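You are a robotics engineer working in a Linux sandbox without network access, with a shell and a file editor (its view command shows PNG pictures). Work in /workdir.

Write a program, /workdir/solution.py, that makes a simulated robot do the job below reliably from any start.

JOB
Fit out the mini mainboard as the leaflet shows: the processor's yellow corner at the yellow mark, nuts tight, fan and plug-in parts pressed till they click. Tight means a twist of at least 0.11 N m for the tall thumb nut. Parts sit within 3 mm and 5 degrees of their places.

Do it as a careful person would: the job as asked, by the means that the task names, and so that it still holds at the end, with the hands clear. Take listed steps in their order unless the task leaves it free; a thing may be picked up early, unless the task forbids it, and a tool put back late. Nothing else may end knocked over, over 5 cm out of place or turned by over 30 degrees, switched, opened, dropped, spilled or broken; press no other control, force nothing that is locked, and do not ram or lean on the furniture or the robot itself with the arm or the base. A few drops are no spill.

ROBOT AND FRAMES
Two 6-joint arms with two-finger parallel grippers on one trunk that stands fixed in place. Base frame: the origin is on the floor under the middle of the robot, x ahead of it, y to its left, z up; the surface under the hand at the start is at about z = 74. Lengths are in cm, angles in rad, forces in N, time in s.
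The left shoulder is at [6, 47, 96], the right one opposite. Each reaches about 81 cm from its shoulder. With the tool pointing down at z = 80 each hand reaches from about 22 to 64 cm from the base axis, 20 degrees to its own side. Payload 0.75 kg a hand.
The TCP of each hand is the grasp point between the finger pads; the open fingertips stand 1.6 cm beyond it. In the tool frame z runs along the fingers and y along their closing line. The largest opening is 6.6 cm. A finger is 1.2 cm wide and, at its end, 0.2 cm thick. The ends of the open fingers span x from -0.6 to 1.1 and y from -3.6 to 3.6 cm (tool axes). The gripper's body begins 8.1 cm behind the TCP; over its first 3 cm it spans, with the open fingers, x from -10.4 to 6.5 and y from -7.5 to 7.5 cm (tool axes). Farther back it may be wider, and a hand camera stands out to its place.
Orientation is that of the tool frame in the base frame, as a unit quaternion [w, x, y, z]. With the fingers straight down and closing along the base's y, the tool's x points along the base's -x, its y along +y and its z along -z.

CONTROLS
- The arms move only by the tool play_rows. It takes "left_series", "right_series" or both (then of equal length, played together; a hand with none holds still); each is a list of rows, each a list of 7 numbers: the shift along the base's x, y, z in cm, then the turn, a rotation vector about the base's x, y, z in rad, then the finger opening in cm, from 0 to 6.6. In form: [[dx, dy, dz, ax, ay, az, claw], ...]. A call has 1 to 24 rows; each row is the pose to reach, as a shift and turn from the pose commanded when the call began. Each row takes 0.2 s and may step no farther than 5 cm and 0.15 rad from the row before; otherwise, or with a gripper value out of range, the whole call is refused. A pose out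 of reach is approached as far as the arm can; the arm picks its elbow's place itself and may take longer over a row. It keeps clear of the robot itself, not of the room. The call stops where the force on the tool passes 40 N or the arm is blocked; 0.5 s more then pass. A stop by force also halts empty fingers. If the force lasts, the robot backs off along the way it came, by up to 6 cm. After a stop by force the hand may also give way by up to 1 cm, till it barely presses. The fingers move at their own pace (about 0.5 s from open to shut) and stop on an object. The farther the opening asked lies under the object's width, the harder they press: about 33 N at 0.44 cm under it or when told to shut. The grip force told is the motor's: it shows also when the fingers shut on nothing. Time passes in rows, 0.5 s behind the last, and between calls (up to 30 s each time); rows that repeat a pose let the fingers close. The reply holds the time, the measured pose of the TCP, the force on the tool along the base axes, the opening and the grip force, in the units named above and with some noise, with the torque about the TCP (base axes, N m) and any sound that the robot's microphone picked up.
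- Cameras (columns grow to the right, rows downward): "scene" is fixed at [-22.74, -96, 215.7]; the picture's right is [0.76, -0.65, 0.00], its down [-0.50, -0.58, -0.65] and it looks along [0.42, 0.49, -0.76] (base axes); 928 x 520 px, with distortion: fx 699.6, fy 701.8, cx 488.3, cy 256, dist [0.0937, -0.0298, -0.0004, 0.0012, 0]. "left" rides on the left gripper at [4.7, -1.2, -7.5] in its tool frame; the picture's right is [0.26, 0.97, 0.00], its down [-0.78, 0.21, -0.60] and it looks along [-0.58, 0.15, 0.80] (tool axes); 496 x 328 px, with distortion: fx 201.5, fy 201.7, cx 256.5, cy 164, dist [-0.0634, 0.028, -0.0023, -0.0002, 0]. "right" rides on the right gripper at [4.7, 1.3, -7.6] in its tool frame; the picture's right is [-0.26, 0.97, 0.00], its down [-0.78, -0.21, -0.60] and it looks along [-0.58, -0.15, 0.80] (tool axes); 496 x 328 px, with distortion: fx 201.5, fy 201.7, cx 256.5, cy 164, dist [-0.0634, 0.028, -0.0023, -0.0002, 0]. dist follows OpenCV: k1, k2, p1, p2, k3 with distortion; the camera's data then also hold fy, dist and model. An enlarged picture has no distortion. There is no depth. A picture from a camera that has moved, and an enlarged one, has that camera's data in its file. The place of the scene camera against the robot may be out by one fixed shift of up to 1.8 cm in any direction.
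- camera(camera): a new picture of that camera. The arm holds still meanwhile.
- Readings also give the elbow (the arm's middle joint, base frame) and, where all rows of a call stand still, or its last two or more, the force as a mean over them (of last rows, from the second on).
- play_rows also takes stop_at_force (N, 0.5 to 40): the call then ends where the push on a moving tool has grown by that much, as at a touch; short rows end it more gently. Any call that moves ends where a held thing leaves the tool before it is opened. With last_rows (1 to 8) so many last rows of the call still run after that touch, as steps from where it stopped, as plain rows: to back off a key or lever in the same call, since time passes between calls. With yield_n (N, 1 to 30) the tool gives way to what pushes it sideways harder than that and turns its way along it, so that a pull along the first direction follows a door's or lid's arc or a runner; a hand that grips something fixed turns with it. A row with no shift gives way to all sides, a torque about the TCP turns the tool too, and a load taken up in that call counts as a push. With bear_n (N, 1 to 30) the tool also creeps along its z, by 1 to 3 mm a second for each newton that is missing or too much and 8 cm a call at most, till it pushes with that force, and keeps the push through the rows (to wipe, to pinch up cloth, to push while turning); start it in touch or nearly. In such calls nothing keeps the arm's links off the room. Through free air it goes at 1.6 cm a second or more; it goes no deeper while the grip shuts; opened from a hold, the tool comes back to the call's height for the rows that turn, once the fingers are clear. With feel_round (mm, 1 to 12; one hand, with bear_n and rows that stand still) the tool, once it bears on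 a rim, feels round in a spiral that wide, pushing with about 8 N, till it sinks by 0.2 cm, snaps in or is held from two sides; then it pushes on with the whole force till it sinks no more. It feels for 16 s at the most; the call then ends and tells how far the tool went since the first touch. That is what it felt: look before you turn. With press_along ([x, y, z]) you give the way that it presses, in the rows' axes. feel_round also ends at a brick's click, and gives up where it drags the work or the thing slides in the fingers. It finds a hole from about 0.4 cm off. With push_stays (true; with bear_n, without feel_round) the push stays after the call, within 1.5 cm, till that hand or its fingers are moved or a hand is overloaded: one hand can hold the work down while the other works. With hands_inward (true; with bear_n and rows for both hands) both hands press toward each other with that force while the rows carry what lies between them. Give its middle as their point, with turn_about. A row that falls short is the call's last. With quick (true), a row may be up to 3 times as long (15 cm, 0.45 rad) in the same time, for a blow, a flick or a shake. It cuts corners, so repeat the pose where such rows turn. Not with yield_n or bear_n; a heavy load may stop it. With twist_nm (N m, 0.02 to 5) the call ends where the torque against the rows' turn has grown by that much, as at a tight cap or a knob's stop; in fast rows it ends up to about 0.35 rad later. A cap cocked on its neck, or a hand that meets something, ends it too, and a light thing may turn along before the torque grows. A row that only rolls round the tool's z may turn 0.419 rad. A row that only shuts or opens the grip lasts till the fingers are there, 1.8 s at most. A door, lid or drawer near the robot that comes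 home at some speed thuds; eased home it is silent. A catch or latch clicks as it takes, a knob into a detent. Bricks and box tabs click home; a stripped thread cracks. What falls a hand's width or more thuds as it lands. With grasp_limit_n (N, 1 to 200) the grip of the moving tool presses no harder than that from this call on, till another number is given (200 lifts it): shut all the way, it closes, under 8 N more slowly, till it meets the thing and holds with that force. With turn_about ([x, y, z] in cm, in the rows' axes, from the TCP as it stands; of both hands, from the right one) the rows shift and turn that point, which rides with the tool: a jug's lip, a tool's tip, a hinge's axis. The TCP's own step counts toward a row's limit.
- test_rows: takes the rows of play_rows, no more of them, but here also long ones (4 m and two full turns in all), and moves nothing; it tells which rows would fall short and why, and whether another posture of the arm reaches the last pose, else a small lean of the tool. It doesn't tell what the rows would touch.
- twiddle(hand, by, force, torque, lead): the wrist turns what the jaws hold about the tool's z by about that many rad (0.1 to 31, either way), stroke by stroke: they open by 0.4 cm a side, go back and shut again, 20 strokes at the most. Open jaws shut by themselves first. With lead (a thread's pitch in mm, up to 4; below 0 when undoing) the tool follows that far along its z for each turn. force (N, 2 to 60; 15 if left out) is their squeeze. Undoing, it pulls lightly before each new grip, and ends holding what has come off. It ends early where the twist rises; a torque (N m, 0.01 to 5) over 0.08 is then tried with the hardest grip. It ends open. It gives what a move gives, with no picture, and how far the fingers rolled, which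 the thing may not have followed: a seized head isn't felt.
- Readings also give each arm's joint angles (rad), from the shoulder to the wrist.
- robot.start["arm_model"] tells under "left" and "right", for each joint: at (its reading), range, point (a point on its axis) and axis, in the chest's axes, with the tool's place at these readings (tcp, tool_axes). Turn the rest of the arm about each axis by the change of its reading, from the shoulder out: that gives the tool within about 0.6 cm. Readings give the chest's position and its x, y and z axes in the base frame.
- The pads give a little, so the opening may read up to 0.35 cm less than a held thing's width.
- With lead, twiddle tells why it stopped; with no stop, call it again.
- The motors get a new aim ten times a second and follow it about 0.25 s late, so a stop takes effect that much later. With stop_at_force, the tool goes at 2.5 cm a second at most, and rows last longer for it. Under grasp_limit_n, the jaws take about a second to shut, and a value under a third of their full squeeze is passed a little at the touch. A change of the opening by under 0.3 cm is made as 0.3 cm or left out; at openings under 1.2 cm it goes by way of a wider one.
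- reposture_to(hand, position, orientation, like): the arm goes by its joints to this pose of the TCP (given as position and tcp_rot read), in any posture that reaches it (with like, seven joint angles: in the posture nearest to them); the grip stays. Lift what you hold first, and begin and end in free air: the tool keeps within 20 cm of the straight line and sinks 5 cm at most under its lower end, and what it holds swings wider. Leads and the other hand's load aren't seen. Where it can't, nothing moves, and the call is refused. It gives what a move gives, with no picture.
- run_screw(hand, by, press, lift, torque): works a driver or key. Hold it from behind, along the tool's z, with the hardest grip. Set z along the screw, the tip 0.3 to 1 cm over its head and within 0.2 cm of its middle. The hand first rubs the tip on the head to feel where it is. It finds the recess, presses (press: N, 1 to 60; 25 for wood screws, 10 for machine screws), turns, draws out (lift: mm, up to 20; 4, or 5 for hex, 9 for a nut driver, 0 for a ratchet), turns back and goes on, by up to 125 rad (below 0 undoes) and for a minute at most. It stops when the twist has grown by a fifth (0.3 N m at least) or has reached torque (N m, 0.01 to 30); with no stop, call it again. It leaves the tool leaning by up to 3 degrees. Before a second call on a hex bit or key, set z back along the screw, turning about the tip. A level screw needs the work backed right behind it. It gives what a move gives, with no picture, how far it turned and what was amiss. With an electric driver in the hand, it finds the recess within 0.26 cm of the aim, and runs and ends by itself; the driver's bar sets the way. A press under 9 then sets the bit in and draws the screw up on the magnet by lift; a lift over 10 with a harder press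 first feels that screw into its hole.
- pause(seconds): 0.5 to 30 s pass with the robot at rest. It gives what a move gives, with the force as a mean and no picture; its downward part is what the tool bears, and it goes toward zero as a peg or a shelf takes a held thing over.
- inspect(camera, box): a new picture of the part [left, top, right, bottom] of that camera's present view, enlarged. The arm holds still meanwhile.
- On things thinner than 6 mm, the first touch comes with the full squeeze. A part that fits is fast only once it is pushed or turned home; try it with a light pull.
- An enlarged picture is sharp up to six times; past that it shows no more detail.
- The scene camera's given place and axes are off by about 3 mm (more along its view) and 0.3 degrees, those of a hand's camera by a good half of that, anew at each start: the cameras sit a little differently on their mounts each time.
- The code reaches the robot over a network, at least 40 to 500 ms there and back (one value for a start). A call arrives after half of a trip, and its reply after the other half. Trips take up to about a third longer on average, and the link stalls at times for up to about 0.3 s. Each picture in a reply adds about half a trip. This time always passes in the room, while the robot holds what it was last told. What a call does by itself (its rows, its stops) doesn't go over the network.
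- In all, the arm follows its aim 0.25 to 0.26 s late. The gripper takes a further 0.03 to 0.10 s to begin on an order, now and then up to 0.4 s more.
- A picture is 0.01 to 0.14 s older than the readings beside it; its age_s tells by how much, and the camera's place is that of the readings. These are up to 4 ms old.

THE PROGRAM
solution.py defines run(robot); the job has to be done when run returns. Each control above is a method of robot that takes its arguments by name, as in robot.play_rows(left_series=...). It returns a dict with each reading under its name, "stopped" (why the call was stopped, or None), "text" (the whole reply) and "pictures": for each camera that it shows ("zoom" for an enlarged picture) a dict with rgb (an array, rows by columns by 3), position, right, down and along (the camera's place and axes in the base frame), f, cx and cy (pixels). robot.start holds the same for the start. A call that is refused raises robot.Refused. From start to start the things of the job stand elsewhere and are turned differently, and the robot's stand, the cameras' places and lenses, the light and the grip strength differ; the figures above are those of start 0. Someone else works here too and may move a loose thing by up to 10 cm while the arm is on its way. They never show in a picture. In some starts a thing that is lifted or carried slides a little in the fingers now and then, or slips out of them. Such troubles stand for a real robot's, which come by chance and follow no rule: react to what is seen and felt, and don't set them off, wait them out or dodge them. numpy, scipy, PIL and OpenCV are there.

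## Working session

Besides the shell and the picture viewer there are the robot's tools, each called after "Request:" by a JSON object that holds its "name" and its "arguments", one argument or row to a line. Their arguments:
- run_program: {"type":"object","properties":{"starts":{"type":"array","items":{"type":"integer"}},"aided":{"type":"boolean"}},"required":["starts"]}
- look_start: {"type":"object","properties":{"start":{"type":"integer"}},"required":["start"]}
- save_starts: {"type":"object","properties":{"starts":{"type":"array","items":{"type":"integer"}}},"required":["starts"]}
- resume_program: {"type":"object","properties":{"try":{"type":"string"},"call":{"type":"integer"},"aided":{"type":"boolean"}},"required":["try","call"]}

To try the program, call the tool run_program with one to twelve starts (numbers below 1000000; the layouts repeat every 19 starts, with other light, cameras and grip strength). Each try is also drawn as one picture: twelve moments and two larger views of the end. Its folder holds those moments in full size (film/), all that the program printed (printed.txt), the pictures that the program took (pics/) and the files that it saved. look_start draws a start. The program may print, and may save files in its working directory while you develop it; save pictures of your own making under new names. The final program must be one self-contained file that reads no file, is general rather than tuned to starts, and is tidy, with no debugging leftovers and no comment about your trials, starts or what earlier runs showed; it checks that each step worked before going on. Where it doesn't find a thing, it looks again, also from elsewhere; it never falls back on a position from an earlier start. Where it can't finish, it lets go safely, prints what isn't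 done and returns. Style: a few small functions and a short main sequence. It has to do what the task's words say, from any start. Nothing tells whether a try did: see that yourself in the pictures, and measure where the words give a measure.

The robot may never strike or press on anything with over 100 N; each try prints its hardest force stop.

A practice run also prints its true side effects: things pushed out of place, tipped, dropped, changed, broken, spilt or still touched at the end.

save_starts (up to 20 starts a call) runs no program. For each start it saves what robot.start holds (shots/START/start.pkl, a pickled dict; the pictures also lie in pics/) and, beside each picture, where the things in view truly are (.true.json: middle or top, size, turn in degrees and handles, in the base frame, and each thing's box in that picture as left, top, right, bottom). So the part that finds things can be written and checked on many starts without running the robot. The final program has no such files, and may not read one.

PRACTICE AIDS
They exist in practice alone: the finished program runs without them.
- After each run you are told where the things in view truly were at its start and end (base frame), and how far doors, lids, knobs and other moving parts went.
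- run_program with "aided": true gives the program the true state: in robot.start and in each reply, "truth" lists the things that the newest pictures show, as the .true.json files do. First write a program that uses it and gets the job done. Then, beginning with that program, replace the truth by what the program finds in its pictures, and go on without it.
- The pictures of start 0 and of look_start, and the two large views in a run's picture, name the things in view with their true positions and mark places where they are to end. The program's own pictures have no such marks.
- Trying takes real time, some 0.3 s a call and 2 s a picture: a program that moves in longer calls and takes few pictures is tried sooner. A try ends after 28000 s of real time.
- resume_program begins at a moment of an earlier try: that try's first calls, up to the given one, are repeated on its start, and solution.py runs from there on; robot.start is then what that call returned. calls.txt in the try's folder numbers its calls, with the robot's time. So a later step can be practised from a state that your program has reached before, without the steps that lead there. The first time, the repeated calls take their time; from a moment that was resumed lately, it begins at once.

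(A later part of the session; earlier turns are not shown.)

```bash
cd /workdir; cp -r src src_064; cat src/1_geometry.py src/2_vision.py src/3_shapes.py
```

```text
"""Fits out the mini mainboard: finds the parts with the hand cameras, seats them in the leaflet's order and checks each."""
from collections import namedtuple

import cv2
import numpy as np
from scipy.optimize import least_squares
from scipy.spatial import ConvexHull
from scipy.spatial.transform import Rotation

X, Y, Z = np.eye(3)
CHANCE = np.random.default_rng(0)


class Setback(Exception):
    """A step went wrong, and may be tried again after a new look."""


def unit(v):
    return v / (np.linalg.norm(v, axis=-1, keepdims=True) + 1e-12)


def pose(at=(0, 0, 0), turn=(0, 0, 0)):
    T = np.eye(4)
    T[:3, 3] = at
    T[:3, :3] = turn if np.ndim(turn) == 2 else Rotation.from_rotvec(turn).as_matrix()
    return T


def inv(T):
    return pose(-T[:3, 3] @ T[:3, :3], T[:3, :3].T)


def apply(T, points):
    return points @ T[:3, :3].T + T[:3, 3]


def offset(A, B):
    """Shift and turn that lead from pose A to pose B, in A's axes."""
    D = inv(A) @ B
    return np.r_[D[:3, 3], Rotation.from_matrix(D[:3, :3]).as_rotvec()]


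def nudged(T, d):
    return T @ pose(d[:3], d[3:6])


def shifted(T, by):
    return pose(by) @ T


def angle(A, B):
    """The angle between orientations, one or many."""
    return np.arccos(np.clip(((A[..., :3, :3] * B[..., :3, :3]).sum((-1, -2)) - 1) / 2, -1, 1))


def levelled(T, height):
    return pose([*T[:2, 3], height], Z * np.arctan2(T[1, 0], T[0, 0]))


def spin(axis, by):
    K, by = np.cross(np.eye(3), axis), np.asarray(by)[..., None, None]
    return np.eye(3) + np.sin(by) * K + (1 - np.cos(by)) * (K @ K)


def turns(count, fold=1):
    return np.array([pose(turn=Z * 2 * np.pi / fold * k / count) for k in range(count)])


def spread_about(T, pivot, shift, turn):
    """The doubt about pose T, if it may be shifted along and turned about the axes of `pivot`."""
    A = inv(T) @ pivot
    R = A[:3, :3]
    return np.block([[R * shift, np.cross(A[:3, 3], R.T).T * turn], [R * 0, R * turn]])


def corners(solids, T=np.eye(4)):
    return apply(T, np.vstack([solid.corners for solid in solids]))


def middle(solids, T=np.eye(4)):
    points = corners(solids)
    return apply(T, (points.min(0) + points.max(0)) / 2)


def cloud(solids, grow=0.):
    """Points all through the box that holds a thing."""
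    points = corners(solids)
    return grid(*np.linspace(points.min(0) - grow, points.max(0) + grow, 7).T).reshape(-1, 3)


def around(point, reach):
    return point + reach * np.array([X, Y, -X, -Y])


def grid(*axes):
    return np.stack(np.meshgrid(*axes, indexing='ij'), -1)


class Solid:
    """A convex body. Its colour is relative to the bench; None marks one that only hides things."""

    def __init__(self, corners, colour=None, sides=None):
        self.corners = np.array(corners, float)
        self.colour, self.sides = colour, sides
        hull = ConvexHull(self.corners)
        self.planes = np.unique(hull.equations.round(6), axis=0)
        edges = [(*np.delete(tri, k), i, j) for i, tri in enumerate(hull.simplices)
                 for k, j in enumerate(hull.neighbors[i])
                 if j > i and hull.equations[i, :3] @ hull.equations[j, :3] < 0.9999]
        a, b, i, j = np.array(edges).T
        self.ends = np.sort([a, b], axis=0).T
        self.faces = np.stack([hull.equations[i, :3], hull.equations[j, :3]], 1)
        self.middle = self.corners.mean(0)
        self.radius = np.linalg.norm(self.corners - self.middle, axis=1).max()


def prism(outline, z0, z1, *colours):
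    return Solid([(x, y, z) for z in (z0, z1) for x, y in outline], *colours)


def box(x, y, half_x, half_y, z0, z1, *colours, cut=0):
    corner = [(half_x, half_y - cut), (half_x - cut, half_y)][:2 if cut else 1]
    return prism([(x + i * a, y + j * b) for a, b in corner for i in (-1, 1) for j in (-1, 1)], z0, z1, *colours)


def drum(x, y, radius, z0, z1, *colours, n=20, taper=0):
    ring = spin(Z, np.arange(n) * 2 * np.pi / n) @ X * 2 / (1 + np.cos(np.pi / n))
    return Solid(np.vstack([ring * radius + (x, y, z0), ring * (radius - taper) + (x, y, z1)]), *colours)


def rim(x, y, half_x, half_y, wall, z0, z1, *colours):
    return [box(x + s * (half_x + wall / 2), y, wall / 2, half_y + wall, z0, z1, *colours) for s in (-1, 1)] + \
           [box(x, y + s * (half_y + wall / 2), half_x + wall, wall / 2, z0, z1, *colours) for s in (-1, 1)]


class View:
    """An undistorted picture with the pose of its camera."""

    def __init__(self, picture, T, white=(150, 150, 150)):
        self.rgb = picture['rgb'].astype(np.float32) / np.float32(white)
        self.glare = picture['rgb'].min(2) > 238
        self.f, self.centre = picture['f'], np.array([picture['cx'], picture['cy']]) - 0.5
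        self.size = np.array(self.rgb.shape[1::-1])
        self.T, self.place, self.covers = T, tuple(np.rint(T[:3, 3])), []

    def project(self, points):
        p = apply(inv(self.T), points)
        return p[..., :2] / np.maximum(p[..., 2:], 0.01) * self.f + self.centre

    def rays(self, pixels):
        return unit(np.c_[(pixels - self.centre) / self.f, np.ones(len(pixels))]) @ self.T[:3, :3].T

    def inside(self, pixels, margin=0):
        return ((pixels >= margin) & (pixels <= self.size - 1 - margin)).all(-1)

    def shows(self, points):
        return self.inside(self.project(points), 2)

    def sharpness(self, points):
        """Pixels per cm at each point, and none where it is out of view or behind a finger."""
        pixels, distance = self.project(points), np.linalg.norm(points - self.T[:3, 3], axis=1)
        shown = self.inside(pixels, 8)
        return self.f / distance * (shown & (trace(self, pixels, self.covers)[0] > distance) if shown.any() else shown)

    def colours(self, pixels):
        return cv2.remap(self.rgb, pixels.astype(np.float32), None, cv2.INTER_LINEAR, borderMode=cv2.BORDER_REPLICATE)


def trace(view, pixels, scene):
    """Distance, expected colour (nan if unknown) and surface normal along the pixels' rays."""
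    rays = view.rays(pixels)
    far = np.full(len(rays), np.inf)
    colour, normal = np.full((len(rays), 3), np.nan), np.zeros((len(rays), 3))
    for solids, T in scene:
        eye, ways = apply(inv(T), view.T[:3, 3]), rays @ T[:3, :3]
        for solid in solids:
            to = solid.middle - eye
            near = np.flatnonzero((ways @ to) ** 2 > to @ to - solid.radius ** 2)
            if not len(near):
                continue
            slope = ways[near] @ solid.planes[:, :3].T
            t = -(solid.planes[:, :3] @ eye + solid.planes[:, 3]) / (slope + 1e-12)
            entry = np.where(slope < 0, t, -np.inf)
            face, first = entry.argmax(1), entry.max(1)
            hit = (first > 0) & (first < np.where(slope < 0, np.inf, t).min(1)) & (first < far[near])
            near, faces = near[hit], solid.planes[face[hit], :3] @ T[:3, :3].T
            far[near], normal[near] = first[hit], faces
            colour[near] = shade(solid, faces)
    return far, colour, normal


def shade(solid, normals):
    if solid.colour is None:
        return np.nan
    top = np.clip(normals[:, 2:], 0, 1)
    side = 0.7 * np.array(solid.colour) if solid.sides is None else np.array(solid.sides)
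    return np.where(top > 0.95, solid.colour, top * solid.colour + (1 - top) * side)


def outline(view, solids, T, scene):
    """Points on the visible edges of a thing, their normals in the picture and the colours on both sides."""
    eye = apply(inv(T), view.T[:3, 3])
    rows = []
    for k, solid in enumerate(solids):
        a, b = solid.corners[solid.ends.T]
        facing = np.einsum('eij,ej->ei', solid.faces, eye - a) > 0
        sharp = (solid.faces[:, 0] * solid.faces[:, 1]).sum(1) < 0.6
        shown = np.flatnonzero((facing[:, 0] != facing[:, 1]) | facing.all(1) & sharp)
        step = 4 * np.linalg.norm(eye - solid.middle) / view.f
        count = np.ceil(np.linalg.norm(b - a, axis=1)[shown] / step).astype(int)
        edge = np.repeat(shown, count)
        part = np.concatenate([(np.arange(n) + 0.5) / n for n in count] + [[]])[:, None]
        rows.append(np.c_[a[edge] + part * (b - a)[edge], unit(b - a)[edge], edge * 0 + k, solid.ends[edge], part])
    rows = np.vstack(rows)
    rows = rows[view.inside(view.project(apply(T, rows[:, :3])), 4)]
    points = apply(T, rows[:, :3])
    pixels = view.project(points)
    along = unit(view.project(apply(T, rows[:, :3] + 0.01 * rows[:, 3:6])) - pixels)
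    across = along[:, ::-1] * (1, -1)
    probes = pixels + np.array([-0.1, 0.1, -1.5, 1.5])[:, None, None] * across
    far, colour, normal = trace(view, probes.reshape(-1, 2), [(solids, T), *scene, *view.covers])
    far, colour, normal = far.reshape(4, -1), colour.reshape(4, -1, 3), normal.reshape(4, -1, 3)
    depth = np.linalg.norm(points - view.T[:3, 3], axis=1)
    seen = np.abs(far[:2] - depth).min(0) < 0.03
    seen &= far[:2].min(0) > depth - 0.03
    clean = (np.abs(colour[:2] - colour[2:]).max((0, 2)) < 0.08)
    keep = seen & clean & (np.linalg.norm(colour[3] - colour[2], axis=1) > 0.1)
    return rows[keep], pixels[keep], across[keep], colour[2][keep], colour[3][keep]


def edge_scores(view, pixels, across, before, after, reach):
    """How well the picture matches each expected colour step, at shifts of -reach..reach pixels."""
    shifts = np.arange(-reach - 3, reach + 3.1, 0.5)
    lines = pixels[:, None] + shifts[:, None] * across[:, None]
    aside = across[:, None, ::-1] * (1, -1)
    line = sum(view.colours(lines + s * aside) for s in (-1.2, 0, 1.2)) / 3
    step = (after - before)[:, None]
    size = np.linalg.norm(step, axis=2)
    slope = ((line[:, 8:-4] - line[:, 4:-8]) * step).sum(2) / size
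    miss = mismatch(line[:, 1:-11], before[:, None], .9) + mismatch(line[:, 11:-1], after[:, None], .9)
    strength = np.maximum(slope, 0) / (0.3 * size + 0.05)
    return strength / (1 + strength) * 2 / (1 + miss) * view.inside(lines[:, 6:-6], 2), slope


def mismatch(seen, expected, shadow=.55):
    """Squared colour distance that forgives brightness more than hue, and darkness as far as `shadow` says."""
    d = np.log((seen + 0.15) / (expected + 0.15))
    light = d.mean(-1)
    return (light / np.where(light < 0, shadow, .55)) ** 2 + (((d - light[..., None]) / 0.35) ** 2).sum(-1)


def motion(view, T, points, across):
    """Pixels across each edge per unit of the thing's own shift and turn."""
    here = view.project(apply(T, points))
    return np.stack([((view.project(apply(nudged(T, d), points)) - here) * across).sum(1)
                     for d in np.eye(6) * 1e-4], 1) * 1e4


def peaks(score, slope, reach):
    """Sub-pixel places of the edges along each line, with their scores."""
    left, mid, right = slope[:, :-2], slope[:, 1:-1], slope[:, 2:]
    top = (mid > left) & (mid >= right)
    place = np.arange(-reach + 0.5, reach, 0.5) + 0.25 * (right - left) / np.where(top, 2 * mid - left - right, 1)
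    return np.where(top, place, 0), np.where(top, score[:, 1:-1], 0)


def scale(view, T, rows):
    """Pixels per cm at the edge points."""
    return view.f / np.linalg.norm(apply(T, rows[:, :3]) - view.T[:3, 3], axis=1)


def reliance(view, T, rows, across):
    """Weights of edge points. Those on one side of one solid share their error, so they share one vote."""
    group = rows[:, 6].astype(int) * 4 + np.rint(np.arctan2(*across.T) * 4 / np.pi).astype(int) % 4
    return 2 / (np.bincount(group)[group] + 12) / (.4 ** 2 + (.012 * scale(view, T, rows)) ** 2)


def fit(solids, start, spread, views, scene=(), rounds=4):
    """Fits a thing's pose to its edges. `spread` (6 x n) spans the doubt about `start`, in its own axes.

    Gives the pose and the share of its edges that were found."""
    spread = np.diag(spread) if np.ndim(spread) == 1 else spread
    n = spread.shape[1]
    state, share = np.zeros(n), 0
    for turn in range(rounds):
        T = nudged(start, spread @ state)
        edges = [(view, *outline(view, solids or view.shape, T, scene)) for view in views]
        edges = [e for e in edges if len(e[1])]
        if sum(len(e[1]) for e in edges) < 12:
            return T, 0
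        J = np.vstack([motion(view, T, rows[:, :3], across) for view, rows, _, across, *_ in edges]) @ spread
        trust = np.concatenate([reliance(view, T, rows, across) for view, rows, _, across, *_ in edges])
        slack = np.concatenate([np.maximum(.02 * scale(view, T, rows), 1) for view, rows, *_ in edges])[:, None]
        width = 0.35 ** turn
        reach = int(np.clip(3 * width * np.percentile(np.linalg.norm(J, axis=1), 80), 2 + 2 * slack.max(), 60))
        score, slope = map(np.vstack, zip(*[edge_scores(e[0], *e[2:], reach) for e in edges]))
        move = search(score, J, trust, state, width, reach) if turn < rounds - 1 else np.zeros(n)
        place, worth = peaks(score, slope, reach)
        for tolerance in (3, 2, 1.5, 1.5, 1.2, 1.2):
            miss = place - (J @ move)[:, None]
            weight = worth / (1 + (miss / tolerance / slack) ** 2) ** 2
            chosen = np.arange(len(J)), weight.argmax(1)
            weight, miss = weight[chosen] * trust, miss[chosen]
            move += np.linalg.solve(J.T @ (J * weight[:, None]) + np.eye(n), J.T @ (weight * miss) - state - move)
        state = state + move
        share = np.average((np.abs(miss) < 1.5 * slack[:, 0]) & (worth[chosen] > 0.25), weights=trust)
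    return nudged(start, spread @ state), share


def best(tries):
    return max(tries, key=lambda attempt: attempt[1])


def fit_about(solids, start, spread, views, scene, shifts):
    """Fits a thing from where it is thought to be and, if that finds too few of its edges, from shifted places too."""
    first = fit(solids, start, spread, views, scene, 5)
    others = [fit(solids, shifted(start, by), spread, views, scene, 5) for by in shifts if first[1] < .7]
    return best([first, *(other for other in others if other[1] > first[1] + .05)])


def search(score, J, trust, state, width, reach):
    """The move that lays most edge points on matching steps, by ever narrower random sampling."""
    chance = np.random.default_rng(0)
    some = chance.choice(len(J), 300, p=trust / trust.sum())
    score, J = score[some], J[some]
    score = cv2.dilate(score.astype(np.float32), np.ones((1, 3)))
    moves = chance.normal(size=(1500, len(state))) * width
    moves[0] = 0
    for blur in (reach / 6, reach / 12, reach / 24, 0.3):
        soft = cv2.GaussianBlur(score, (0, 1), 2 * max(blur, 0.3), borderType=cv2.BORDER_CONSTANT)
        columns = np.clip(np.rint((moves @ J.T + reach) * 2).astype(int), 0, score.shape[1] - 1)
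        worth = soft[np.arange(len(J)), columns].mean(1)
        worth *= 1 - 0.008 * ((state + moves) ** 2).sum(1)
        elite = moves[np.argsort(-worth)[:30]]
        sharpness = J.T @ J / len(J) / max(blur, 0.5) ** 2 + np.eye(len(state)) * 4 / width ** 2
        jumps = chance.normal(size=(900, len(state))) @ np.linalg.cholesky(np.linalg.inv(sharpness)).T
        moves = np.vstack([elite, np.repeat(elite, 30, 0) + jumps])
    return elite[0]
TABLE = 74.0
GREEN, WHITE, DARK, BLACK = (.41, .6, .47), (1.42, 1.39, 1.37), (.44, .45, .46), (.2, .2, .2)
YELLOW, METAL, DULL = (1.5, 1.35, .6), (1.15, 1.13, 1.1), (.62, .62, .62)
WOOD, DARK_WOOD = ((1.2, .93, .63), (.62, .47, .33)), ((.92, .72, .5), (.6, .43, .27))
GOLD, BRIGHT_GOLD = ((1.21, 1.02, .52), (.5, .35, .1)), ((1.42, 1.22, .68), (.5, .36, .12))
PURPLE, BLUE = ((.66, .5, .9), (.38, .29, .52)), ((.38, .55, .96), (.15, .27, .55))
CORNERS = [(-1, -1), (-1, 1), (1, 1), (1, -1)]
SOCKET = np.array([-2.2, 1.2])
STUDS = [SOCKET + 3.75 * np.array(corner) for corner in CORNERS]
SLOTS, PEGS = (5., 7.3), (-7.2, -2.4, 2.4, 7.2)


def mark(x, y, leg, z):
    return prism([(x, y), (x + leg, y), (x, y + leg)], z, z + .005, YELLOW)


def board_shape():
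    z, mirror, plastic = 1.36, (.22, .37, .29), (.33, .33, .34)
    shape = [box(0, 0, 9.29, 9.29, 0, .57, DARK, (.28, .28, .28), cut=.3), box(0, 0, 8.48, 8.48, 1.15, z, GREEN, cut=.1),
             mark(-5.3, -1.15, .92, z), box(5.9, -7.75, 1.5, .45, z, 2.43, WHITE, DULL),
             box(*SOCKET, 1.92, 1.92, z, 1.5, WHITE), box(*SOCKET, 1.745, 1.745, z, 1.505, (1.05, .88, .42)),
             *rim(*SOCKET, 1.92, 1.92, .2, z, 1.69, WHITE, (.75, .75, .75)),
             box(2.6, -6.2, 1.54, 1.54, z, 1.745, WHITE, DULL), box(-7.2, 1.2, 1.04, 1.64, z, 1.85, plastic, BLACK),
             box(-3.6, -6.2, 4.23, 1.33, z, 1.75, plastic, BLACK)]
    for x in SLOTS:
        shape += [box(x, .8, .34, 6.7, z, 2.01, (.3, .3, .3), (.13, .13, .13))]
        shape += [box(x, .8 + end, .335, .245, z, 2.24, WHITE, DULL) for end in (-6.945, 6.945)]
    for x, half, top in (-6.6, .79, 2.72), (-4.5, .74, 2.82), (-2.4, .79, 2.02), (-.21, .73, 2.82), (1.99, .58, 2.32):
        shape += [box(x, 7.65, half, .84, z, top, METAL, mirror)]
    shape += [drum(-4.39 + .8 * k, 5.79, .27, z, 2.16, METAL, mirror, n=10) for k in range(6)]
    shape += [drum(8 * i, 8 * j, .24, z, 1.54, METAL, n=10) for i, j in CORNERS]
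    return shape + [drum(*stud, .2, z, 3.88, METAL, DULL, n=10) for stud in STUDS]


def cooler_shape():
    shape = [box(0, 0, 2.7, 2.58, .46, .8, DULL, DULL), box(0, 0, 1.5, 1.5, 0, .46)]
    shape += [box(x, 0, .07, 2.58, .8, 2.79, METAL, (.55, .55, .55)) for x in np.linspace(-2.63, 2.63, 14)]
    for i, j in CORNERS:
        x, y = (i + j) / 2, (i - j) / 2
        shape += [box(2.65 * x, 2.65 * y, .09 + 1.3 * abs(y), .09 + 1.3 * abs(x), 2.4, 3.02, METAL, DULL),
                  drum(3.75 * i, 3.75 * j, .69, .46, .62, METAL, DULL),
                  drum(3.75 * i, 3.75 * j, .25, .62, .625, (.4, .4, .4), n=12),
                  prism([(i * (a + s), j * (a - s)) for a in (2, 3.45) for s in (-.34, .34)], .46, .619, METAL, DULL)]
    return shape


def finger_shape(width, grow=0, colour=(.18, .18, .18)):
    """Both fingers in the tool frame; `grow` thickens them."""
    rings = [[(i * (half + grow), y + width / 2, z + grow) for i in (-1, 1) for y in (inner - grow, outer + grow)]
             for z, half, inner, outer in FINGER_LEVELS]
    return [Solid(apply(FINGERS, np.vstack(part) * (1, side, 1)), shade, shade)
            for part, shade in ((rings[:2], colour), (rings[1:], None)) for side in (-1, 1)]


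def hidden(solids, grow):
    """The same solids, a little larger, to stand for a thing whose pose isn't sure."""
    return [Solid(s.corners + grow * np.sign(s.corners - s.middle)) for s in solids]


FINGERS, TIP = pose((.27, 0, .2), Y * .063), 1.44
FINGER_LEVELS = np.array([(TIP, .5, 0, .18), (-3.7, 1.9, .48, 2.45), (-4.5, 2.7, .72, 2.64), (-5.25, 2.75, .72, 2.64),
                          (-7.4, 1.8, .95, 2.6)])  # height, half width, inner face, outer face
GRIPPER = [box(5.25, 0, 1.3, 3, -9.2, -6.8), box(0, 0, 2.6, 7.5, -10.5, -8.1), box(-4, 0, 6.5, 5, -14, -10.5),
           box(0, 0, 3.5, 4, -24, -10.5)]
PLATFORM_EDGE, PLATFORM_TOP = 19.5, 84.5  # of the robot's own body, with the distance that the arms keep from it
BENCH = ([box(0, 0, 300, 300, -2, -.5, (1, 1, 1))], pose(Z * TABLE))
TABLE_DEPTH, TABLE_HALF = 49.2, 49.2
BOARD = board_shape()
FINS = {'heat sink': X * .31, 'drive': Y * .347, 'cooler': X * .405}
SHAPES = {
    'processor': [box(0, 0, 1.88, 1.88, 0, .135, (.38, .63, .46)),
                  box(0, 0, 1.58, 1.58, .135, .58, (1.3, 1.28, 1.25), (.45, .6, .5), cut=.11), mark(-1.425, -1.425, 1.275, .58)],
    'heat sink': [Solid([(i * half, j * half, z) for half, z in ((1.2, 0), (1.3, .1), (1.3, .495)) for i, j in CORNERS], *BRIGHT_GOLD),
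                  box(0, 0, 1.24, 1.3, .495, .5, (.7, .5, .15), GOLD[1])]
    + [box(x, 0, .06, 1.3, .495, 1.69, *GOLD if abs(x) < 1 else BRIGHT_GOLD) for x in np.linspace(-1.24, 1.24, 9)],
    'drive': [box(0, 0, 3.99, 1.09, 0, .35, (.18, .28, .23)), box(0, 0, 3.76, 1.1, .35, .695, BLUE[0], (.2, .3, .55)),
              box(0, 0, 3.76, 1.04, .695, .7, (.1, .2, .48), (.2, .3, .55))]
    + [box(0, y, 3.76, .06, .695, 1.2, *BLUE) for y in np.linspace(-1.04, 1.04, 7)],
    'radio': [box(0, 0, .8, 1.4, 0, .62, *PURPLE), box(0, 0, .67, 1.085, .62, 1.21, *PURPLE),
              box(0, 0, .495, .795, 1.25, 1.255, (1.28,) * 3)],
    'spacer': [drum(0, 0, .615, 0, 1.2, (1.42, .87, .48), (.8, .45, .25)),
               drum(0, 0, .24, -.005, 1.205, (.48, .2, .08), (.48, .2, .08), n=12)],
    'cooler': cooler_shape(),
    'nut': [drum(0, 0, .54, 0, 2.1, (.27, .27, .29), BLACK), drum(0, 0, .985, 2.1, 3.3, (.33, .34, .38), BLACK, taper=.045)],
    'fan': [box(0, 0, 2.5, 2.5, 0, 1.2, (.38, .38, .39), (.25, .25, .26), cut=.25), drum(0, 0, 2.3, 1.2, 1.205),
            drum(0, 0, .85, 1.2, 1.21, (1.25, 1.25, 1.25))]
    + [drum(2.065 * i, 2.065 * j, .155, 1.2, 1.205, (.09, .09, .09), n=10) for i, j in CORNERS],
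    'memory': [Solid([(i * x, j * y, z) for x, y, z in ((.34, 6.35, .68), (.34, 6.35, 3.1), (.2, 6.15, 3.3)) for i, j in CORNERS],
                     (1., .3, .35), (.52, .14, .15)), box(0, 0, .07, 6.65, 0, .68, (1., .8, .4), (.4, .34, .12))],
    'board': BOARD,
    'leaflet': [Solid([(x, y, z) for y in (-20.9, 20.9) for x, z in ((0, 0), (15.2, 26.4), (18.6, 0))], WHITE, WHITE)],
    'memory rack': [box(0, 0, 3.24, 5.7, 0, .55, *DARK_WOOD)]
    + [box(2.1 * i, 4.45 * j, .6, .9, .55, 1.2, *DARK_WOOD) for i, j in CORNERS],
    'peg rack': [box(0, 0, 1.42, 8.83, 0, .74, *WOOD)] + [drum(0, y, .18, .74, 1.85, *WOOD, n=8) for y in PEGS],
    'stand': [box(0, 0, 2.5, 2.5, 0, .5, *WOOD), box(0, 0, 1.6, 1.6, .5, 1.39)],
}
```

```bash
cd /workdir; cat src/4_hand.py src/5_find.py
```

```text
SHOULDERS = {'left': np.array([6, 47, 96.]), 'right': np.array([6, -47, 96.])}
UPPER_ARM, FOREARM, WRIST = np.array([5.955, 0, 30]), 30, 19.98
STIFFNESS = np.array([200, 200, 235, 45, 105, 25])  # N m / rad
JOINT_RANGE = (-3, -1.8, .3, -3, -1.8, -3), (3, 1.215, 3.1, 3, 2.19, 3)
OPEN, FULL_SQUEEZE, LIGHT_SQUEEZE = 6.6, 200, 13


def forward(side, q):
    """Tool poses for one or many sets of six joint angles."""
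    R = spin(Z, q[..., 0]) @ spin(Y, q[..., 1])
    elbow = SHOULDERS[side] + R @ UPPER_ARM
    R = R @ spin(Y, q[..., 2] - np.pi / 2)
    T = np.zeros(q.shape[:-1] + (4, 4)) + np.eye(4)
    T[..., :3, :3] = R @ spin(X, q[..., 3]) @ spin(Y, q[..., 4]) @ spin(X, q[..., 5]) @ spin(Y, np.pi / 2)
    T[..., :3, 3] = elbow + FOREARM * R[..., 0] + WRIST * T[..., :3, 2]
    return T


def inverse(side, T):
    """Joint angles for one or many tool poses."""
    x, y, z = (T[..., :3, 3] - WRIST * T[..., :3, 2] - SHOULDERS[side]).T
    out, upper, crook = np.hypot(x, y), np.linalg.norm(UPPER_ARM), np.arctan2(UPPER_ARM[0], UPPER_ARM[2])
    bend = np.arccos(np.clip((out ** 2 + z ** 2 - upper ** 2 - FOREARM ** 2) / (2 * upper * FOREARM), -1, 1))
    swing = np.arctan2(y, x)
    lift = np.arctan2(out, z) - np.arctan2(FOREARM * np.sin(bend), upper + FOREARM * np.cos(bend)) - crook
    M = spin(Y, np.pi / 2 - lift - bend - crook) @ spin(Z, -swing) @ T[..., :3, :3] @ spin(Y, -np.pi / 2)
    return np.stack([swing, lift, bend + crook, np.arctan2(M[..., 1, 0], -M[..., 2, 0]),
                     np.arccos(np.clip(M[..., 0, 0], -1, 1)), np.arctan2(M[..., 0, 1], M[..., 0, 2])], -1)


def lag(q, way):
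    """How far the soft joints rest behind their command, after moving in the given directions."""
    load, lean = np.sin(q[1] + .196), np.cos(q[1] + q[2] + q[4] - np.pi / 2)
    return (way * np.array([5, 6.3 + 10.4 * load, 8, 3, 1.7, 5]) - (0, 7.1 + 19.6 * load, 10, 0, 6 * lean, 0)) / 1000


def upright(at, yaw=0., lean=0.):
    """A tool pose that points down and leans towards the direction `yaw`."""
    return pose(at, spin(Z, yaw) @ spin(Y, np.pi - lean))


def camera_pose(picture):
    axes = np.array([picture['right'], picture['down'], picture['along']]).T
    return pose(picture['position'], Rotation.from_matrix(axes).as_matrix())


class Hand:
    """One arm with its gripper and camera. Poses are true ones; `offsets` leads from the motors' readings to them."""

    def __init__(self, robot, side):
        self.robot, self.side, self.sign = robot, side, np.sign(SHOULDERS[side][1])
        self.offsets, self.trim, self.white = np.zeros(6), np.zeros(6), np.full(3, 150.)
        self.opening, self.held, self.heard = OPEN, None, False
        self.note(robot.start)
        self.lens = robot.start['pictures'][side]
        self.given_mount = self.mount = inv(self.read) @ camera_pose(self.lens)
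        self.aim, self.wanted = self.read, self.q
        self.home = upright([27, 38 * self.sign, 102], 0, .2)

    def note(self, reply):
        w, x, y, z = reply[self.side + '_tcp_rot']
        self.read = pose(reply[self.side + '_position'], Rotation.from_quat([x, y, z, w]).as_matrix())
        self.q, self.width, self.reply = inverse(self.side, self.read), reply[self.side + '_width'], reply
        self.heard |= any('heard' in line and ('snap' in line or 'click' in line) for line in reply['text'].split('\n'))

    def true(self, q):
        return forward(self.side, q + self.offsets)

    def joints(self, T):
        return inverse(self.side, T) - self.offsets

    def command(self, q):
        """The pose to ask for these joint angles, kept within their range: the robot would replace any other by one of its own."""
        return forward(self.side, np.clip(q, *JOINT_RANGE))

    def bearing(self, point):
        return np.arctan2(*(point - SHOULDERS[self.side])[1::-1])

    @property
    def pose(self):
        return self.true(self.q)

    def send(self, aims, quick=False, **options):
        """Commands the poses one after the other, with rows between them where they lie too far apart."""
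        steps = []
        for old, new in zip([self.aim, *aims], aims):
            d = offset(old, new)
            n = int(max(np.linalg.norm(d[:3]) / 4.7, np.linalg.norm(d[3:]) / (.4 if quick else .145))) + 1
            steps += [nudged(old, d * k / n) for k in range(1, n + 1)]
        for first in range(0, len(steps), 24):
            rows = [[*(T[:3, 3] - self.aim[:3, 3]), *Rotation.from_matrix(T[:3, :3] @ self.aim[:3, :3].T).as_rotvec(),
                     self.opening] for T in steps[first:first + 24]]
            self.note(self.robot.play_rows(**{self.side + '_series': np.round(rows, 5).tolist()}, quick=quick, **options))
            self.aim = steps[first:first + 24][-1]
            if self.reply['stopped']:
                self.aim, self.wanted = self.read, self.q
                raise Setback(f"the {self.side} arm was stopped: {self.reply['stopped']}")

    def play(self, path, quick=False):
        """Follows joint angles, one set a row, and makes up for the joints' lag."""
        behind, self.wanted = [self.q, self.q, *path], path[-1]
        self.send([self.command(q + self.trim + lag(q, np.clip((q - old) / .003, -1, 1))) for q, old in zip(path, behind)], quick)

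    def go(self, T, step=2.):
        """Moves the tool along a straight line."""
        start = self.true(self.wanted)
        d = offset(start, T)
        n = int(max(np.linalg.norm(d[:3]) / step, np.linalg.norm(d[3:]) / .09)) + 1
        self.play([self.joints(nudged(start, d * k / n)) for k in range(1, n + 1)])

    def settle(self, T, tolerance):
        """Comes down on a pose, again if need be, till the sticking joints rest there. Gives the remaining miss."""
        for again in range(6):
            if again:
                self.trim = np.clip(self.trim + .4 * (self.wanted - self.q), -.025, .025)
                self.go(shifted(T, .8 * Z))
            self.go(T, .5)
            miss = self.pose[:3, 3] - T[:3, 3]
            if np.abs(miss).max() < tolerance + .025 * again:
                break
        return miss

    def bend(self, force):
        """How far the joints give way to a force on the tool."""
        return (self.true(self.q + np.eye(6) * 1e-5) - self.pose)[:, :3, 3] * 1e3 @ force / STIFFNESS

    def rub(self, force):
        """Adds a force to the present command, and then the opposite one, so that what is pressed down slides to and fro."""
        q, bend = inverse(self.side, self.aim), self.bend(force)
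        self.send([self.command(q + bend * k / 3) for k in (1, 2, 3, 3, 1, 0, -1, -2, -3, -3, -1, 0, 1, 2, 0)])

    def push(self, force, T=None):
        """Commands the joints just so far past their rest, or past a pose near by, that the tool presses with this force."""
        q = self.q if T is None else self.joints(T)
        aim = self.command(q + lag(q, np.clip((q - self.q) / .01, -1, 1)) + self.bend(force))
        self.send([nudged(self.aim, offset(self.aim, aim) / 2), aim, aim])
        self.wanted = self.q

    def swing(self, T):
        """Lets the robot move the arm by its joints; afterwards the commanded pose is known exactly."""
        q = self.joints(T)
        aim = self.command(q + lag(q, np.sign(q - self.q)))
        x, y, z, w = Rotation.from_matrix(aim[:3, :3]).as_quat()
        like = np.insert(q * ((-1, 1, 1, -1, 1, -1) if self.side == 'left' else 1), 2, 0)
        self.note(self.robot.reposture_to(hand=self.side, position=aim[:3, 3].tolist(), orientation=[w, x, y, z],
                                          like=like.tolist()))
        self.aim, self.wanted = aim, q

    def grip(self, opening, squeeze=FULL_SQUEEZE):
        if min(opening, OPEN) != self.opening:
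            self.opening = float(min(opening, OPEN))
            self.send([self.aim] * 3, grasp_limit_n=squeeze)

    def look(self, points):
        """A view from the hand's camera, enlarged to frame the given points."""
        size = np.array(self.lens['rgb'].shape[1::-1])
        p = apply(inv(self.pose @ self.mount), points)
        p = np.clip(p[:, :2] / np.maximum(p[:, 2:], .1), -1.3, 1.3)
        square = (p ** 2).sum(1, keepdims=True)
        p = p * (1 + self.lens['dist'][0] * square + self.lens['dist'][1] * square ** 2)
        p = p * self.lens['f'] + (self.lens['cx'], self.lens['cy'])
        span = np.clip((np.ptp(p, axis=0) / size).max() * 1.1, 1 / 6, 1)
        return self.snap(np.clip((p.min(0) + p.max(0)) / 2 / size - span / 2, 0, 1 - span), span)

    def snap(self, corner=(0, 0), span=1.):
        """A view of a part of the camera's field, given in fractions of it."""
        size = np.array(self.lens['rgb'].shape[1::-1])
        frame = [int(v) for v in (*size * corner, *size * np.add(corner, span))]
        picture = self.robot.inspect(camera=self.side, box=frame)['pictures']['zoom']
        self.q = inverse(self.side, camera_pose(picture) @ inv(self.given_mount))
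        view = View(picture, self.pose @ self.mount, self.white)
        view.covers = [(finger_shape(self.width, .08, None), self.pose)]
        return view
CELL = .4
UP, SIDE, EDGE, DOWN = np.zeros(3), Y * np.pi / 2, X * np.pi / 2, Y * np.pi
LIES = {  # turn, height, count and fold of the turns about the vertical; easy kinds and usual ways to lie come first
    'memory': [(UP, .6, 18, 2), (SIDE, 0, 36, 1)], 'peg rack': [(UP, 0, 24, 2)], 'memory rack': [(UP, 0, 16, 2)],
    'drive': [(UP, 0, 16, 2), (DOWN, 0, 16, 2), (EDGE, 0, 32, 1)], 'radio': [(UP, 0, 12, 2), (DOWN, 0, 12, 2), (SIDE, 0, 24, 1)],
    'fan': [(UP, 0, 6, 4), (SIDE, 0, 24, 1)], 'cooler': [(UP, 0, 16, 2), (DOWN, 0, 16, 2)],
    'stand': [(UP, 0, 6, 4)], 'processor': [(UP, 0, 24, 1), (DOWN, 0, 6, 4)],
    'heat sink': [(UP, 0, 12, 2), (DOWN, 0, 12, 2), (SIDE, 0, 24, 1), (EDGE, 0, 24, 1)],
    'spacer': [(UP, 0, 1, 1), (SIDE, 0, 6, 2)], 'nut': [(SIDE, 0, 20, 1), (UP, 0, 1, 1), (DOWN, 0, 1, 1)]}
RACKS = {'memory': .6, 'processor': 1.4, 'nut': .74}  # how high parts rest on their racks
HINTS = {('memory', 'memory rack'): [pose((x, 0, -.6)) for x in (-2.1, 2.1)],
         ('stand', 'processor'): pose(Z * 1.4) @ turns(4), ('peg rack', 'nut'): [pose((0, y, .74)) for y in PEGS]}


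class Relief:
    """The heights of a scene on a fine grid: as they are, and widened by each of the margins."""
    ORIGIN, STEP, MARGINS = np.array([-10, -90]), .2, np.array([0, .2, .6, 1.2])

    def __init__(self, scene, floor=TABLE):
        self.heights = np.full((4, 550, 900), floor, np.float32)
        for solids, T in scene:
            for solid in solids:
                self.paint(solid, T)
        for k, cells in enumerate(np.rint(self.MARGINS / self.STEP).astype(int)):
            disc = cv2.getStructuringElement(cv2.MORPH_ELLIPSE, (2 * cells + 1,) * 2)
            self.heights[k] = cv2.dilate(self.heights[0], disc) + max(0, self.MARGINS[k] - .2)

    def cells(self, points):
        cell = np.rint((points[..., :2] - self.ORIGIN) / self.STEP).astype(int)
        return np.moveaxis(np.clip(cell, 0, np.array(self.heights.shape[1:]) - 1), -1, 0)

    def paint(self, solid, T):
        rows, columns = (np.arange(c.min(), c.max() + 1) for c in self.cells(apply(T, solid.corners)))
        normals = solid.planes[:, :3] @ T[:3, :3].T
        beyond = (grid(rows, columns) * self.STEP + self.ORIGIN) @ normals[:, :2].T + solid.planes[:, 3] - normals @ T[:3, 3]
        up = normals[:, 2] > -1e-6
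        z = (.05 - beyond) / np.where(up, np.maximum(normals[:, 2], 1e-6), normals[:, 2])
        top, patch = z[..., up].min(-1), (0, *np.ix_(rows, columns))
        self.heights[patch] = np.maximum(self.heights[patch], (top - .05) * (top > z[..., ~up].max(-1)))

    def at(self, points, margin=0):
        return self.heights[(margin, *self.cells(points))]

    def depth(self, poses, points, margins):
        """For each pose, how far the deepest of the points lies within things, or within its margin about them."""
        depths = [[]]
        for first in range(0, len(poses), 500):
            placed = points @ poses[first:first + 500, :3, :3].transpose(0, 2, 1) + poses[first:first + 500, None, :3, 3]
            depths.append((self.at(placed, margins) - placed[..., 2]).max(1))
        return np.concatenate(depths)


class Backdrop:
    """Knows where a view differs from the things that have been found so far."""

    def __init__(self, view, scene):
        self.view, self.shape = view, tuple((view.size[::-1] + 2) // 3)
        self.pixels = grid(*map(np.arange, self.shape)).reshape(-1, 2)[:, ::-1] * 3.
        self.far, self.expected = np.full(len(self.pixels), np.inf), np.full((len(self.pixels), 3), np.nan)
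        self.add([*scene, *view.covers])
        colours = view.rgb[::3, ::3].reshape(-1, 3)
        bare = (self.expected == 1).all(1) & (mismatch(colours, np.ones(3)) < .8)
        if bare.sum() > 500:
            view.rgb /= np.median(colours[bare], 0)
        light = np.log(view.rgb.mean(2) + .15)
        ripple = cv2.GaussianBlur(light, (0, 0), .7) - cv2.GaussianBlur(light, (0, 0), 2)
        self.rough = cv2.GaussianBlur(ripple ** 2, (0, 0), 1.5)[::3, ::3].ravel() / .06 ** 2
        self.seen = cv2.GaussianBlur(view.rgb, (0, 0), .7)[::3, ::3].reshape(-1, 3)
        self.seen[view.glare[::3, ::3].ravel()] = np.nan

    def add(self, scene):
        for solids, T in scene:
            if len(solids) < 3 or self.view.shows(corners(solids, T)).any():
                far, colour, _ = trace(self.view, self.pixels, [(solids, T)])
                nearer = far < self.far
                self.far[nearer], self.expected[nearer] = far[nearer], colour[nearer]

    def seek(self, solids, glare=.4):
        """Rates each pixel by how much better the colours of a thing would explain it. Known outlines tell nothing."""
        palette = {shade for s in solids if s.colour
                   for shade in (s.colour, s.sides or s.colour, tuple(np.minimum(np.add(s.colour, glare), 1.5)))}
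        striking = self.rough + (np.maximum(self.seen.mean(1) - 1.2, 0) / .25) ** 2
        odd = np.minimum(mismatch(self.seen, self.expected) + striking * (self.expected == 1).all(1), 1)
        some = odd > .15
        miss = np.min([mismatch(self.seen[some], np.array(colour)) for colour in palette], 0)
        self.gain = np.where(np.isnan(odd), np.nan, -.3)
        self.gain[some] = odd[some] - np.minimum(1.5 * miss, 1.1) - .25
        steps = cv2.morphologyEx(np.nan_to_num(self.expected, nan=1).reshape(*self.shape, 3), cv2.MORPH_GRADIENT, np.ones((3, 3)))
        self.gain[(steps.max(2).ravel() > .3) & (self.gain > 0)] = 0


def vote(backdrops, points):
    """The mean rating of the points over all views that show them; sharp views count most."""
    total, count = np.zeros(points.shape[:-1]), np.full(points.shape[:-1], 8.)
    for b in backdrops:
        shown = b.view.shows(points)
        column, row = np.rint(b.view.project(points[shown]) / 3).astype(int).T
        cell, distance = row * b.shape[1] + column, np.linalg.norm(points[shown] - b.view.T[:3, 3], axis=1)
        weight = (np.isfinite(b.gain[cell]) & (distance < b.far[cell] + 1)) * (b.view.f / distance) ** 3
        total[shown] += np.nan_to_num(b.gain[cell]) * weight
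        count[shown] += weight
    return total / count


def resting(solids, turn=(0, 0, 0), height=0):
    """The pose of a thing that is turned like this and has its middle over the origin."""
    T = pose(turn=turn)
    return shifted(T, [*-middle(solids, T)[:2], height - corners(solids, T)[:, 2].min()])


def guesses(backdrops, solids, rests, seed):
    """Slides a thing's silhouette about the seed in each of the given poses. Gives the likeliest ones."""
    view = max((b.view for b in backdrops), key=lambda v: v.sharpness(seed[None])[0])
    size = np.ptp(corners(solids), axis=0).max()
    steps = np.linspace(-1, 1, 11) * (.8 + .2 * size)
    shifts = grid(steps, steps, [0]).reshape(-1, 1, 3)
    disc = CHANCE.uniform(-.75, .75, (1200, 2)) * size * view.f / np.linalg.norm(seed - view.T[:3, 3])
    found = []
    for rest in rests:
        T = shifted(rest, seed * (1, 1, 0) + Z * TABLE)
        pixels = view.project(middle(solids, T)) + disc
        far, colour, _ = trace(view, pixels, [(solids, T)])
        hit = np.flatnonzero(np.isfinite(colour[:, 0]))
        if len(hit):
            points = view.T[:3, 3] + view.rays(pixels[hit[:70]]) * far[hit[:70], None]
            worth = vote(backdrops, points + shifts).mean(1) * len(hit)
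            found.append((worth.max(), shifted(T, shifts[worth.argmax(), 0])))
    return [T for worth, T in sorted(found, key=lambda f: -f[0]) if worth > 0][:3]


def doubt_of(kind, T, shift, height):
    """How far a thing that rests at about this pose may be off it. Nuts and fallen parts lie at a slant, and memory leans."""
    solids, slant = SHAPES[kind], {'nut': .2, 'memory': .04}.get(kind, .01)
    if np.abs(T[2, :3]).max() < .995:
        slant = max(slant, .1)
    return spread_about(T, pose(middle(solids, T)), (shift, shift, height + slant), (slant, slant, .1))


def bedded(kind, T):
    """The pose near T in which a thing rests flat on the bench, or on its rack. One that lies higher up keeps its height."""
    solids, axis = SHAPES[kind], T[:3, 2]
    flat = unit(axis * ((0, 0, 1) if abs(axis[2]) > .7 else (1, 1, 0)))
    T = pose(middle(solids, T), np.cross(axis, flat)) @ shifted(T, -middle(solids, T))
    height = corners(solids, T)[:, 2].min() - TABLE
    floor = min(0, RACKS.get(kind, 0), key=lambda floor: abs(floor - height))
    return shifted(T, Z * (floor - height) * (height < floor + .5))


def by_fins(kind, T, share, views, scene):
    """A finned part also fits one fin aside of its place. Gives the best of the neighbouring fits."""
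    starts = [T @ pose(way * FINS[kind]) for way in (-1, 1) if kind in FINS]
    return best([(T, share), *(fit(SHAPES[kind], start, np.repeat([.07, .015], 3), views, scene, 3) for start in starts)])


def fit_loose(kind, T, shift, views, scene):
    """Fits a loose thing freely and as resting flat. The latter is preferred, since one camera tells little of depth."""
    T, share = by_fins(kind, *fit(SHAPES[kind], T, doubt_of(kind, T, shift, .25), views, scene, 4), views, scene)
    flat = bedded(kind, T)
    doubt = spread_about(flat, pose(middle(SHAPES[kind], flat)), (.2, .2, .06), (.01, .01, .03))
    flat, flat_share = fit(SHAPES[kind], flat, doubt, views, scene, 4)
    return (flat, flat_share) if flat_share > share - .07 else (T, share)


def refined(views, kind, T, scene):
    """Fits a thing in the views from the place that shows most of it, and if that fails, from the next best."""
    points, places, tries = corners(SHAPES[kind], T), {}, [(T, 0)]
    points = points[np.r_[points.argmin(0), points.argmax(0)]]
    for view in views:
        if view.shows(points).any():
            places.setdefault(view.place, []).append(view)
    for together in sorted(places.values(), key=lambda some: -np.max([v.sharpness(points) for v in some], 0).sum())[:2]:
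        if tries[-1][1] < .7:
            tries.append(fit(SHAPES[kind], T, doubt_of(kind, T, .4, .1), together, scene, 5))
    return best(tries)


def vicinity(point):
    return grid(*[np.arange(-12, 12, CELL)] * 2, [0])[:, :, 0] + (*point[:2], TABLE)


def find(backdrops, kind, area, scene, hints=(), fallen=True):
    """Looks for one more thing of a kind, first at the hinted poses. Gives its pose and how sure that is."""
    lies = LIES[kind] if fallen or kind == 'nut' else LIES[kind][:1]
    solids, views, relief = SHAPES[kind], [b.view for b in backdrops], Relief(scene)
    size = np.sort(np.ptp(corners(solids), axis=0))
    for b in backdrops:
        b.seek(solids)
    points = area + Z * middle(solids, resting(solids, *lies[0][:2]))[2]
    points[..., 2] += np.minimum(relief.at(area) - TABLE, 1.4) * (size[2] < 6)
    heat = cv2.GaussianBlur(np.maximum(vote(backdrops, points), 0), (0, 0), size[1] * .3 / CELL)
    tries = [(None, 0)]

    def consider(T, handicap=0.):
        T, share = refined(views, kind, T, scene)
        buried = relief.at(middle(solids, T), 1) > middle(solids, T)[2]
        tries.append((T, share - handicap - .5 * buried))

    for T in hints:
        if vote(backdrops, middle(solids, T)[None]) > -.1:
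            consider(T)
    for _ in range(6):
        seed = points.reshape(-1, 3)[heat.argmax()]
        if heat.max() < .05 or best(tries)[1] > .75:
            break
        heat[np.linalg.norm(points - seed, axis=-1) < .6 * size[2] + .5] = 0
        near = [b for b in backdrops if b.view.shows(around(seed, size[2] * .3)).any()]
        support = np.median(relief.at(around(seed, 1), 1)) - TABLE
        for number, (turn, height, count, fold) in enumerate(lies):
            for floor in {height, max(height, support * (.3 < support < 7))} if best(tries)[1] < .75 else ():
                for T in guesses(near, solids, turns(count, fold) @ resting(solids, turn, floor), seed):
                    consider(T, .15 * (number > 0))
    for T, _ in sorted(tries[1:], key=lambda attempt: -attempt[1])[:3] if best(tries)[1] < .6 and len(lies) > 1 else ():
        for turn in around(0, .25):
            consider(pose(middle(solids, T) + Z * size[1] / 8, turn) @ shifted(T, -middle(solids, T)), .15)
    return best(tries)


def find_table(views):
    """The pose of the middle of the bench's front edge: the one that has grey within its edges and none outside."""
    origin, step = np.array([10, -80]), .25
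    area = grid(np.arange(origin[0], 90, step), np.arange(origin[1], 80, step), [TABLE])[:, :, 0]
    total, count = 0, 1e-6
    for view in views:
        pixels = view.project(area)
        shown = view.inside(pixels, 2) & (pixels[..., 1] < .4 * view.size[1])
        total, count = total + shown * np.exp(-2 * mismatch(view.colours(pixels), np.ones(3))), count + shown
    grey = np.where(count > .5, total / count, .5)
    edge = np.array([(0, y, 1, 0) for y in np.linspace(-47, 47, 30)]
                    + [(x, side * TABLE_HALF, 0, -side) for x in np.linspace(2, 20, 10) for side in (-1, 1)])
    places, tries = grid(np.arange(15, 45, step), np.arange(-22, 22, step)).reshape(-1, 1, 2), []
    for yaw in np.linspace(-.05, .05, 11):
        worth = 0
        for inward in (-2, -.5, .5, 2):
            probes = places + (edge[:, :2] + inward * edge[:, 2:]) @ spin(Z, yaw)[:2, :2].T
            worth += np.sign(inward) * grey[tuple(np.rint((probes - origin) / step).astype(int).T)].mean(0)
        tries.append((pose((*places[worth.argmax(), 0], TABLE), Z * yaw), worth.max()))
    return best(tries)[0]
```

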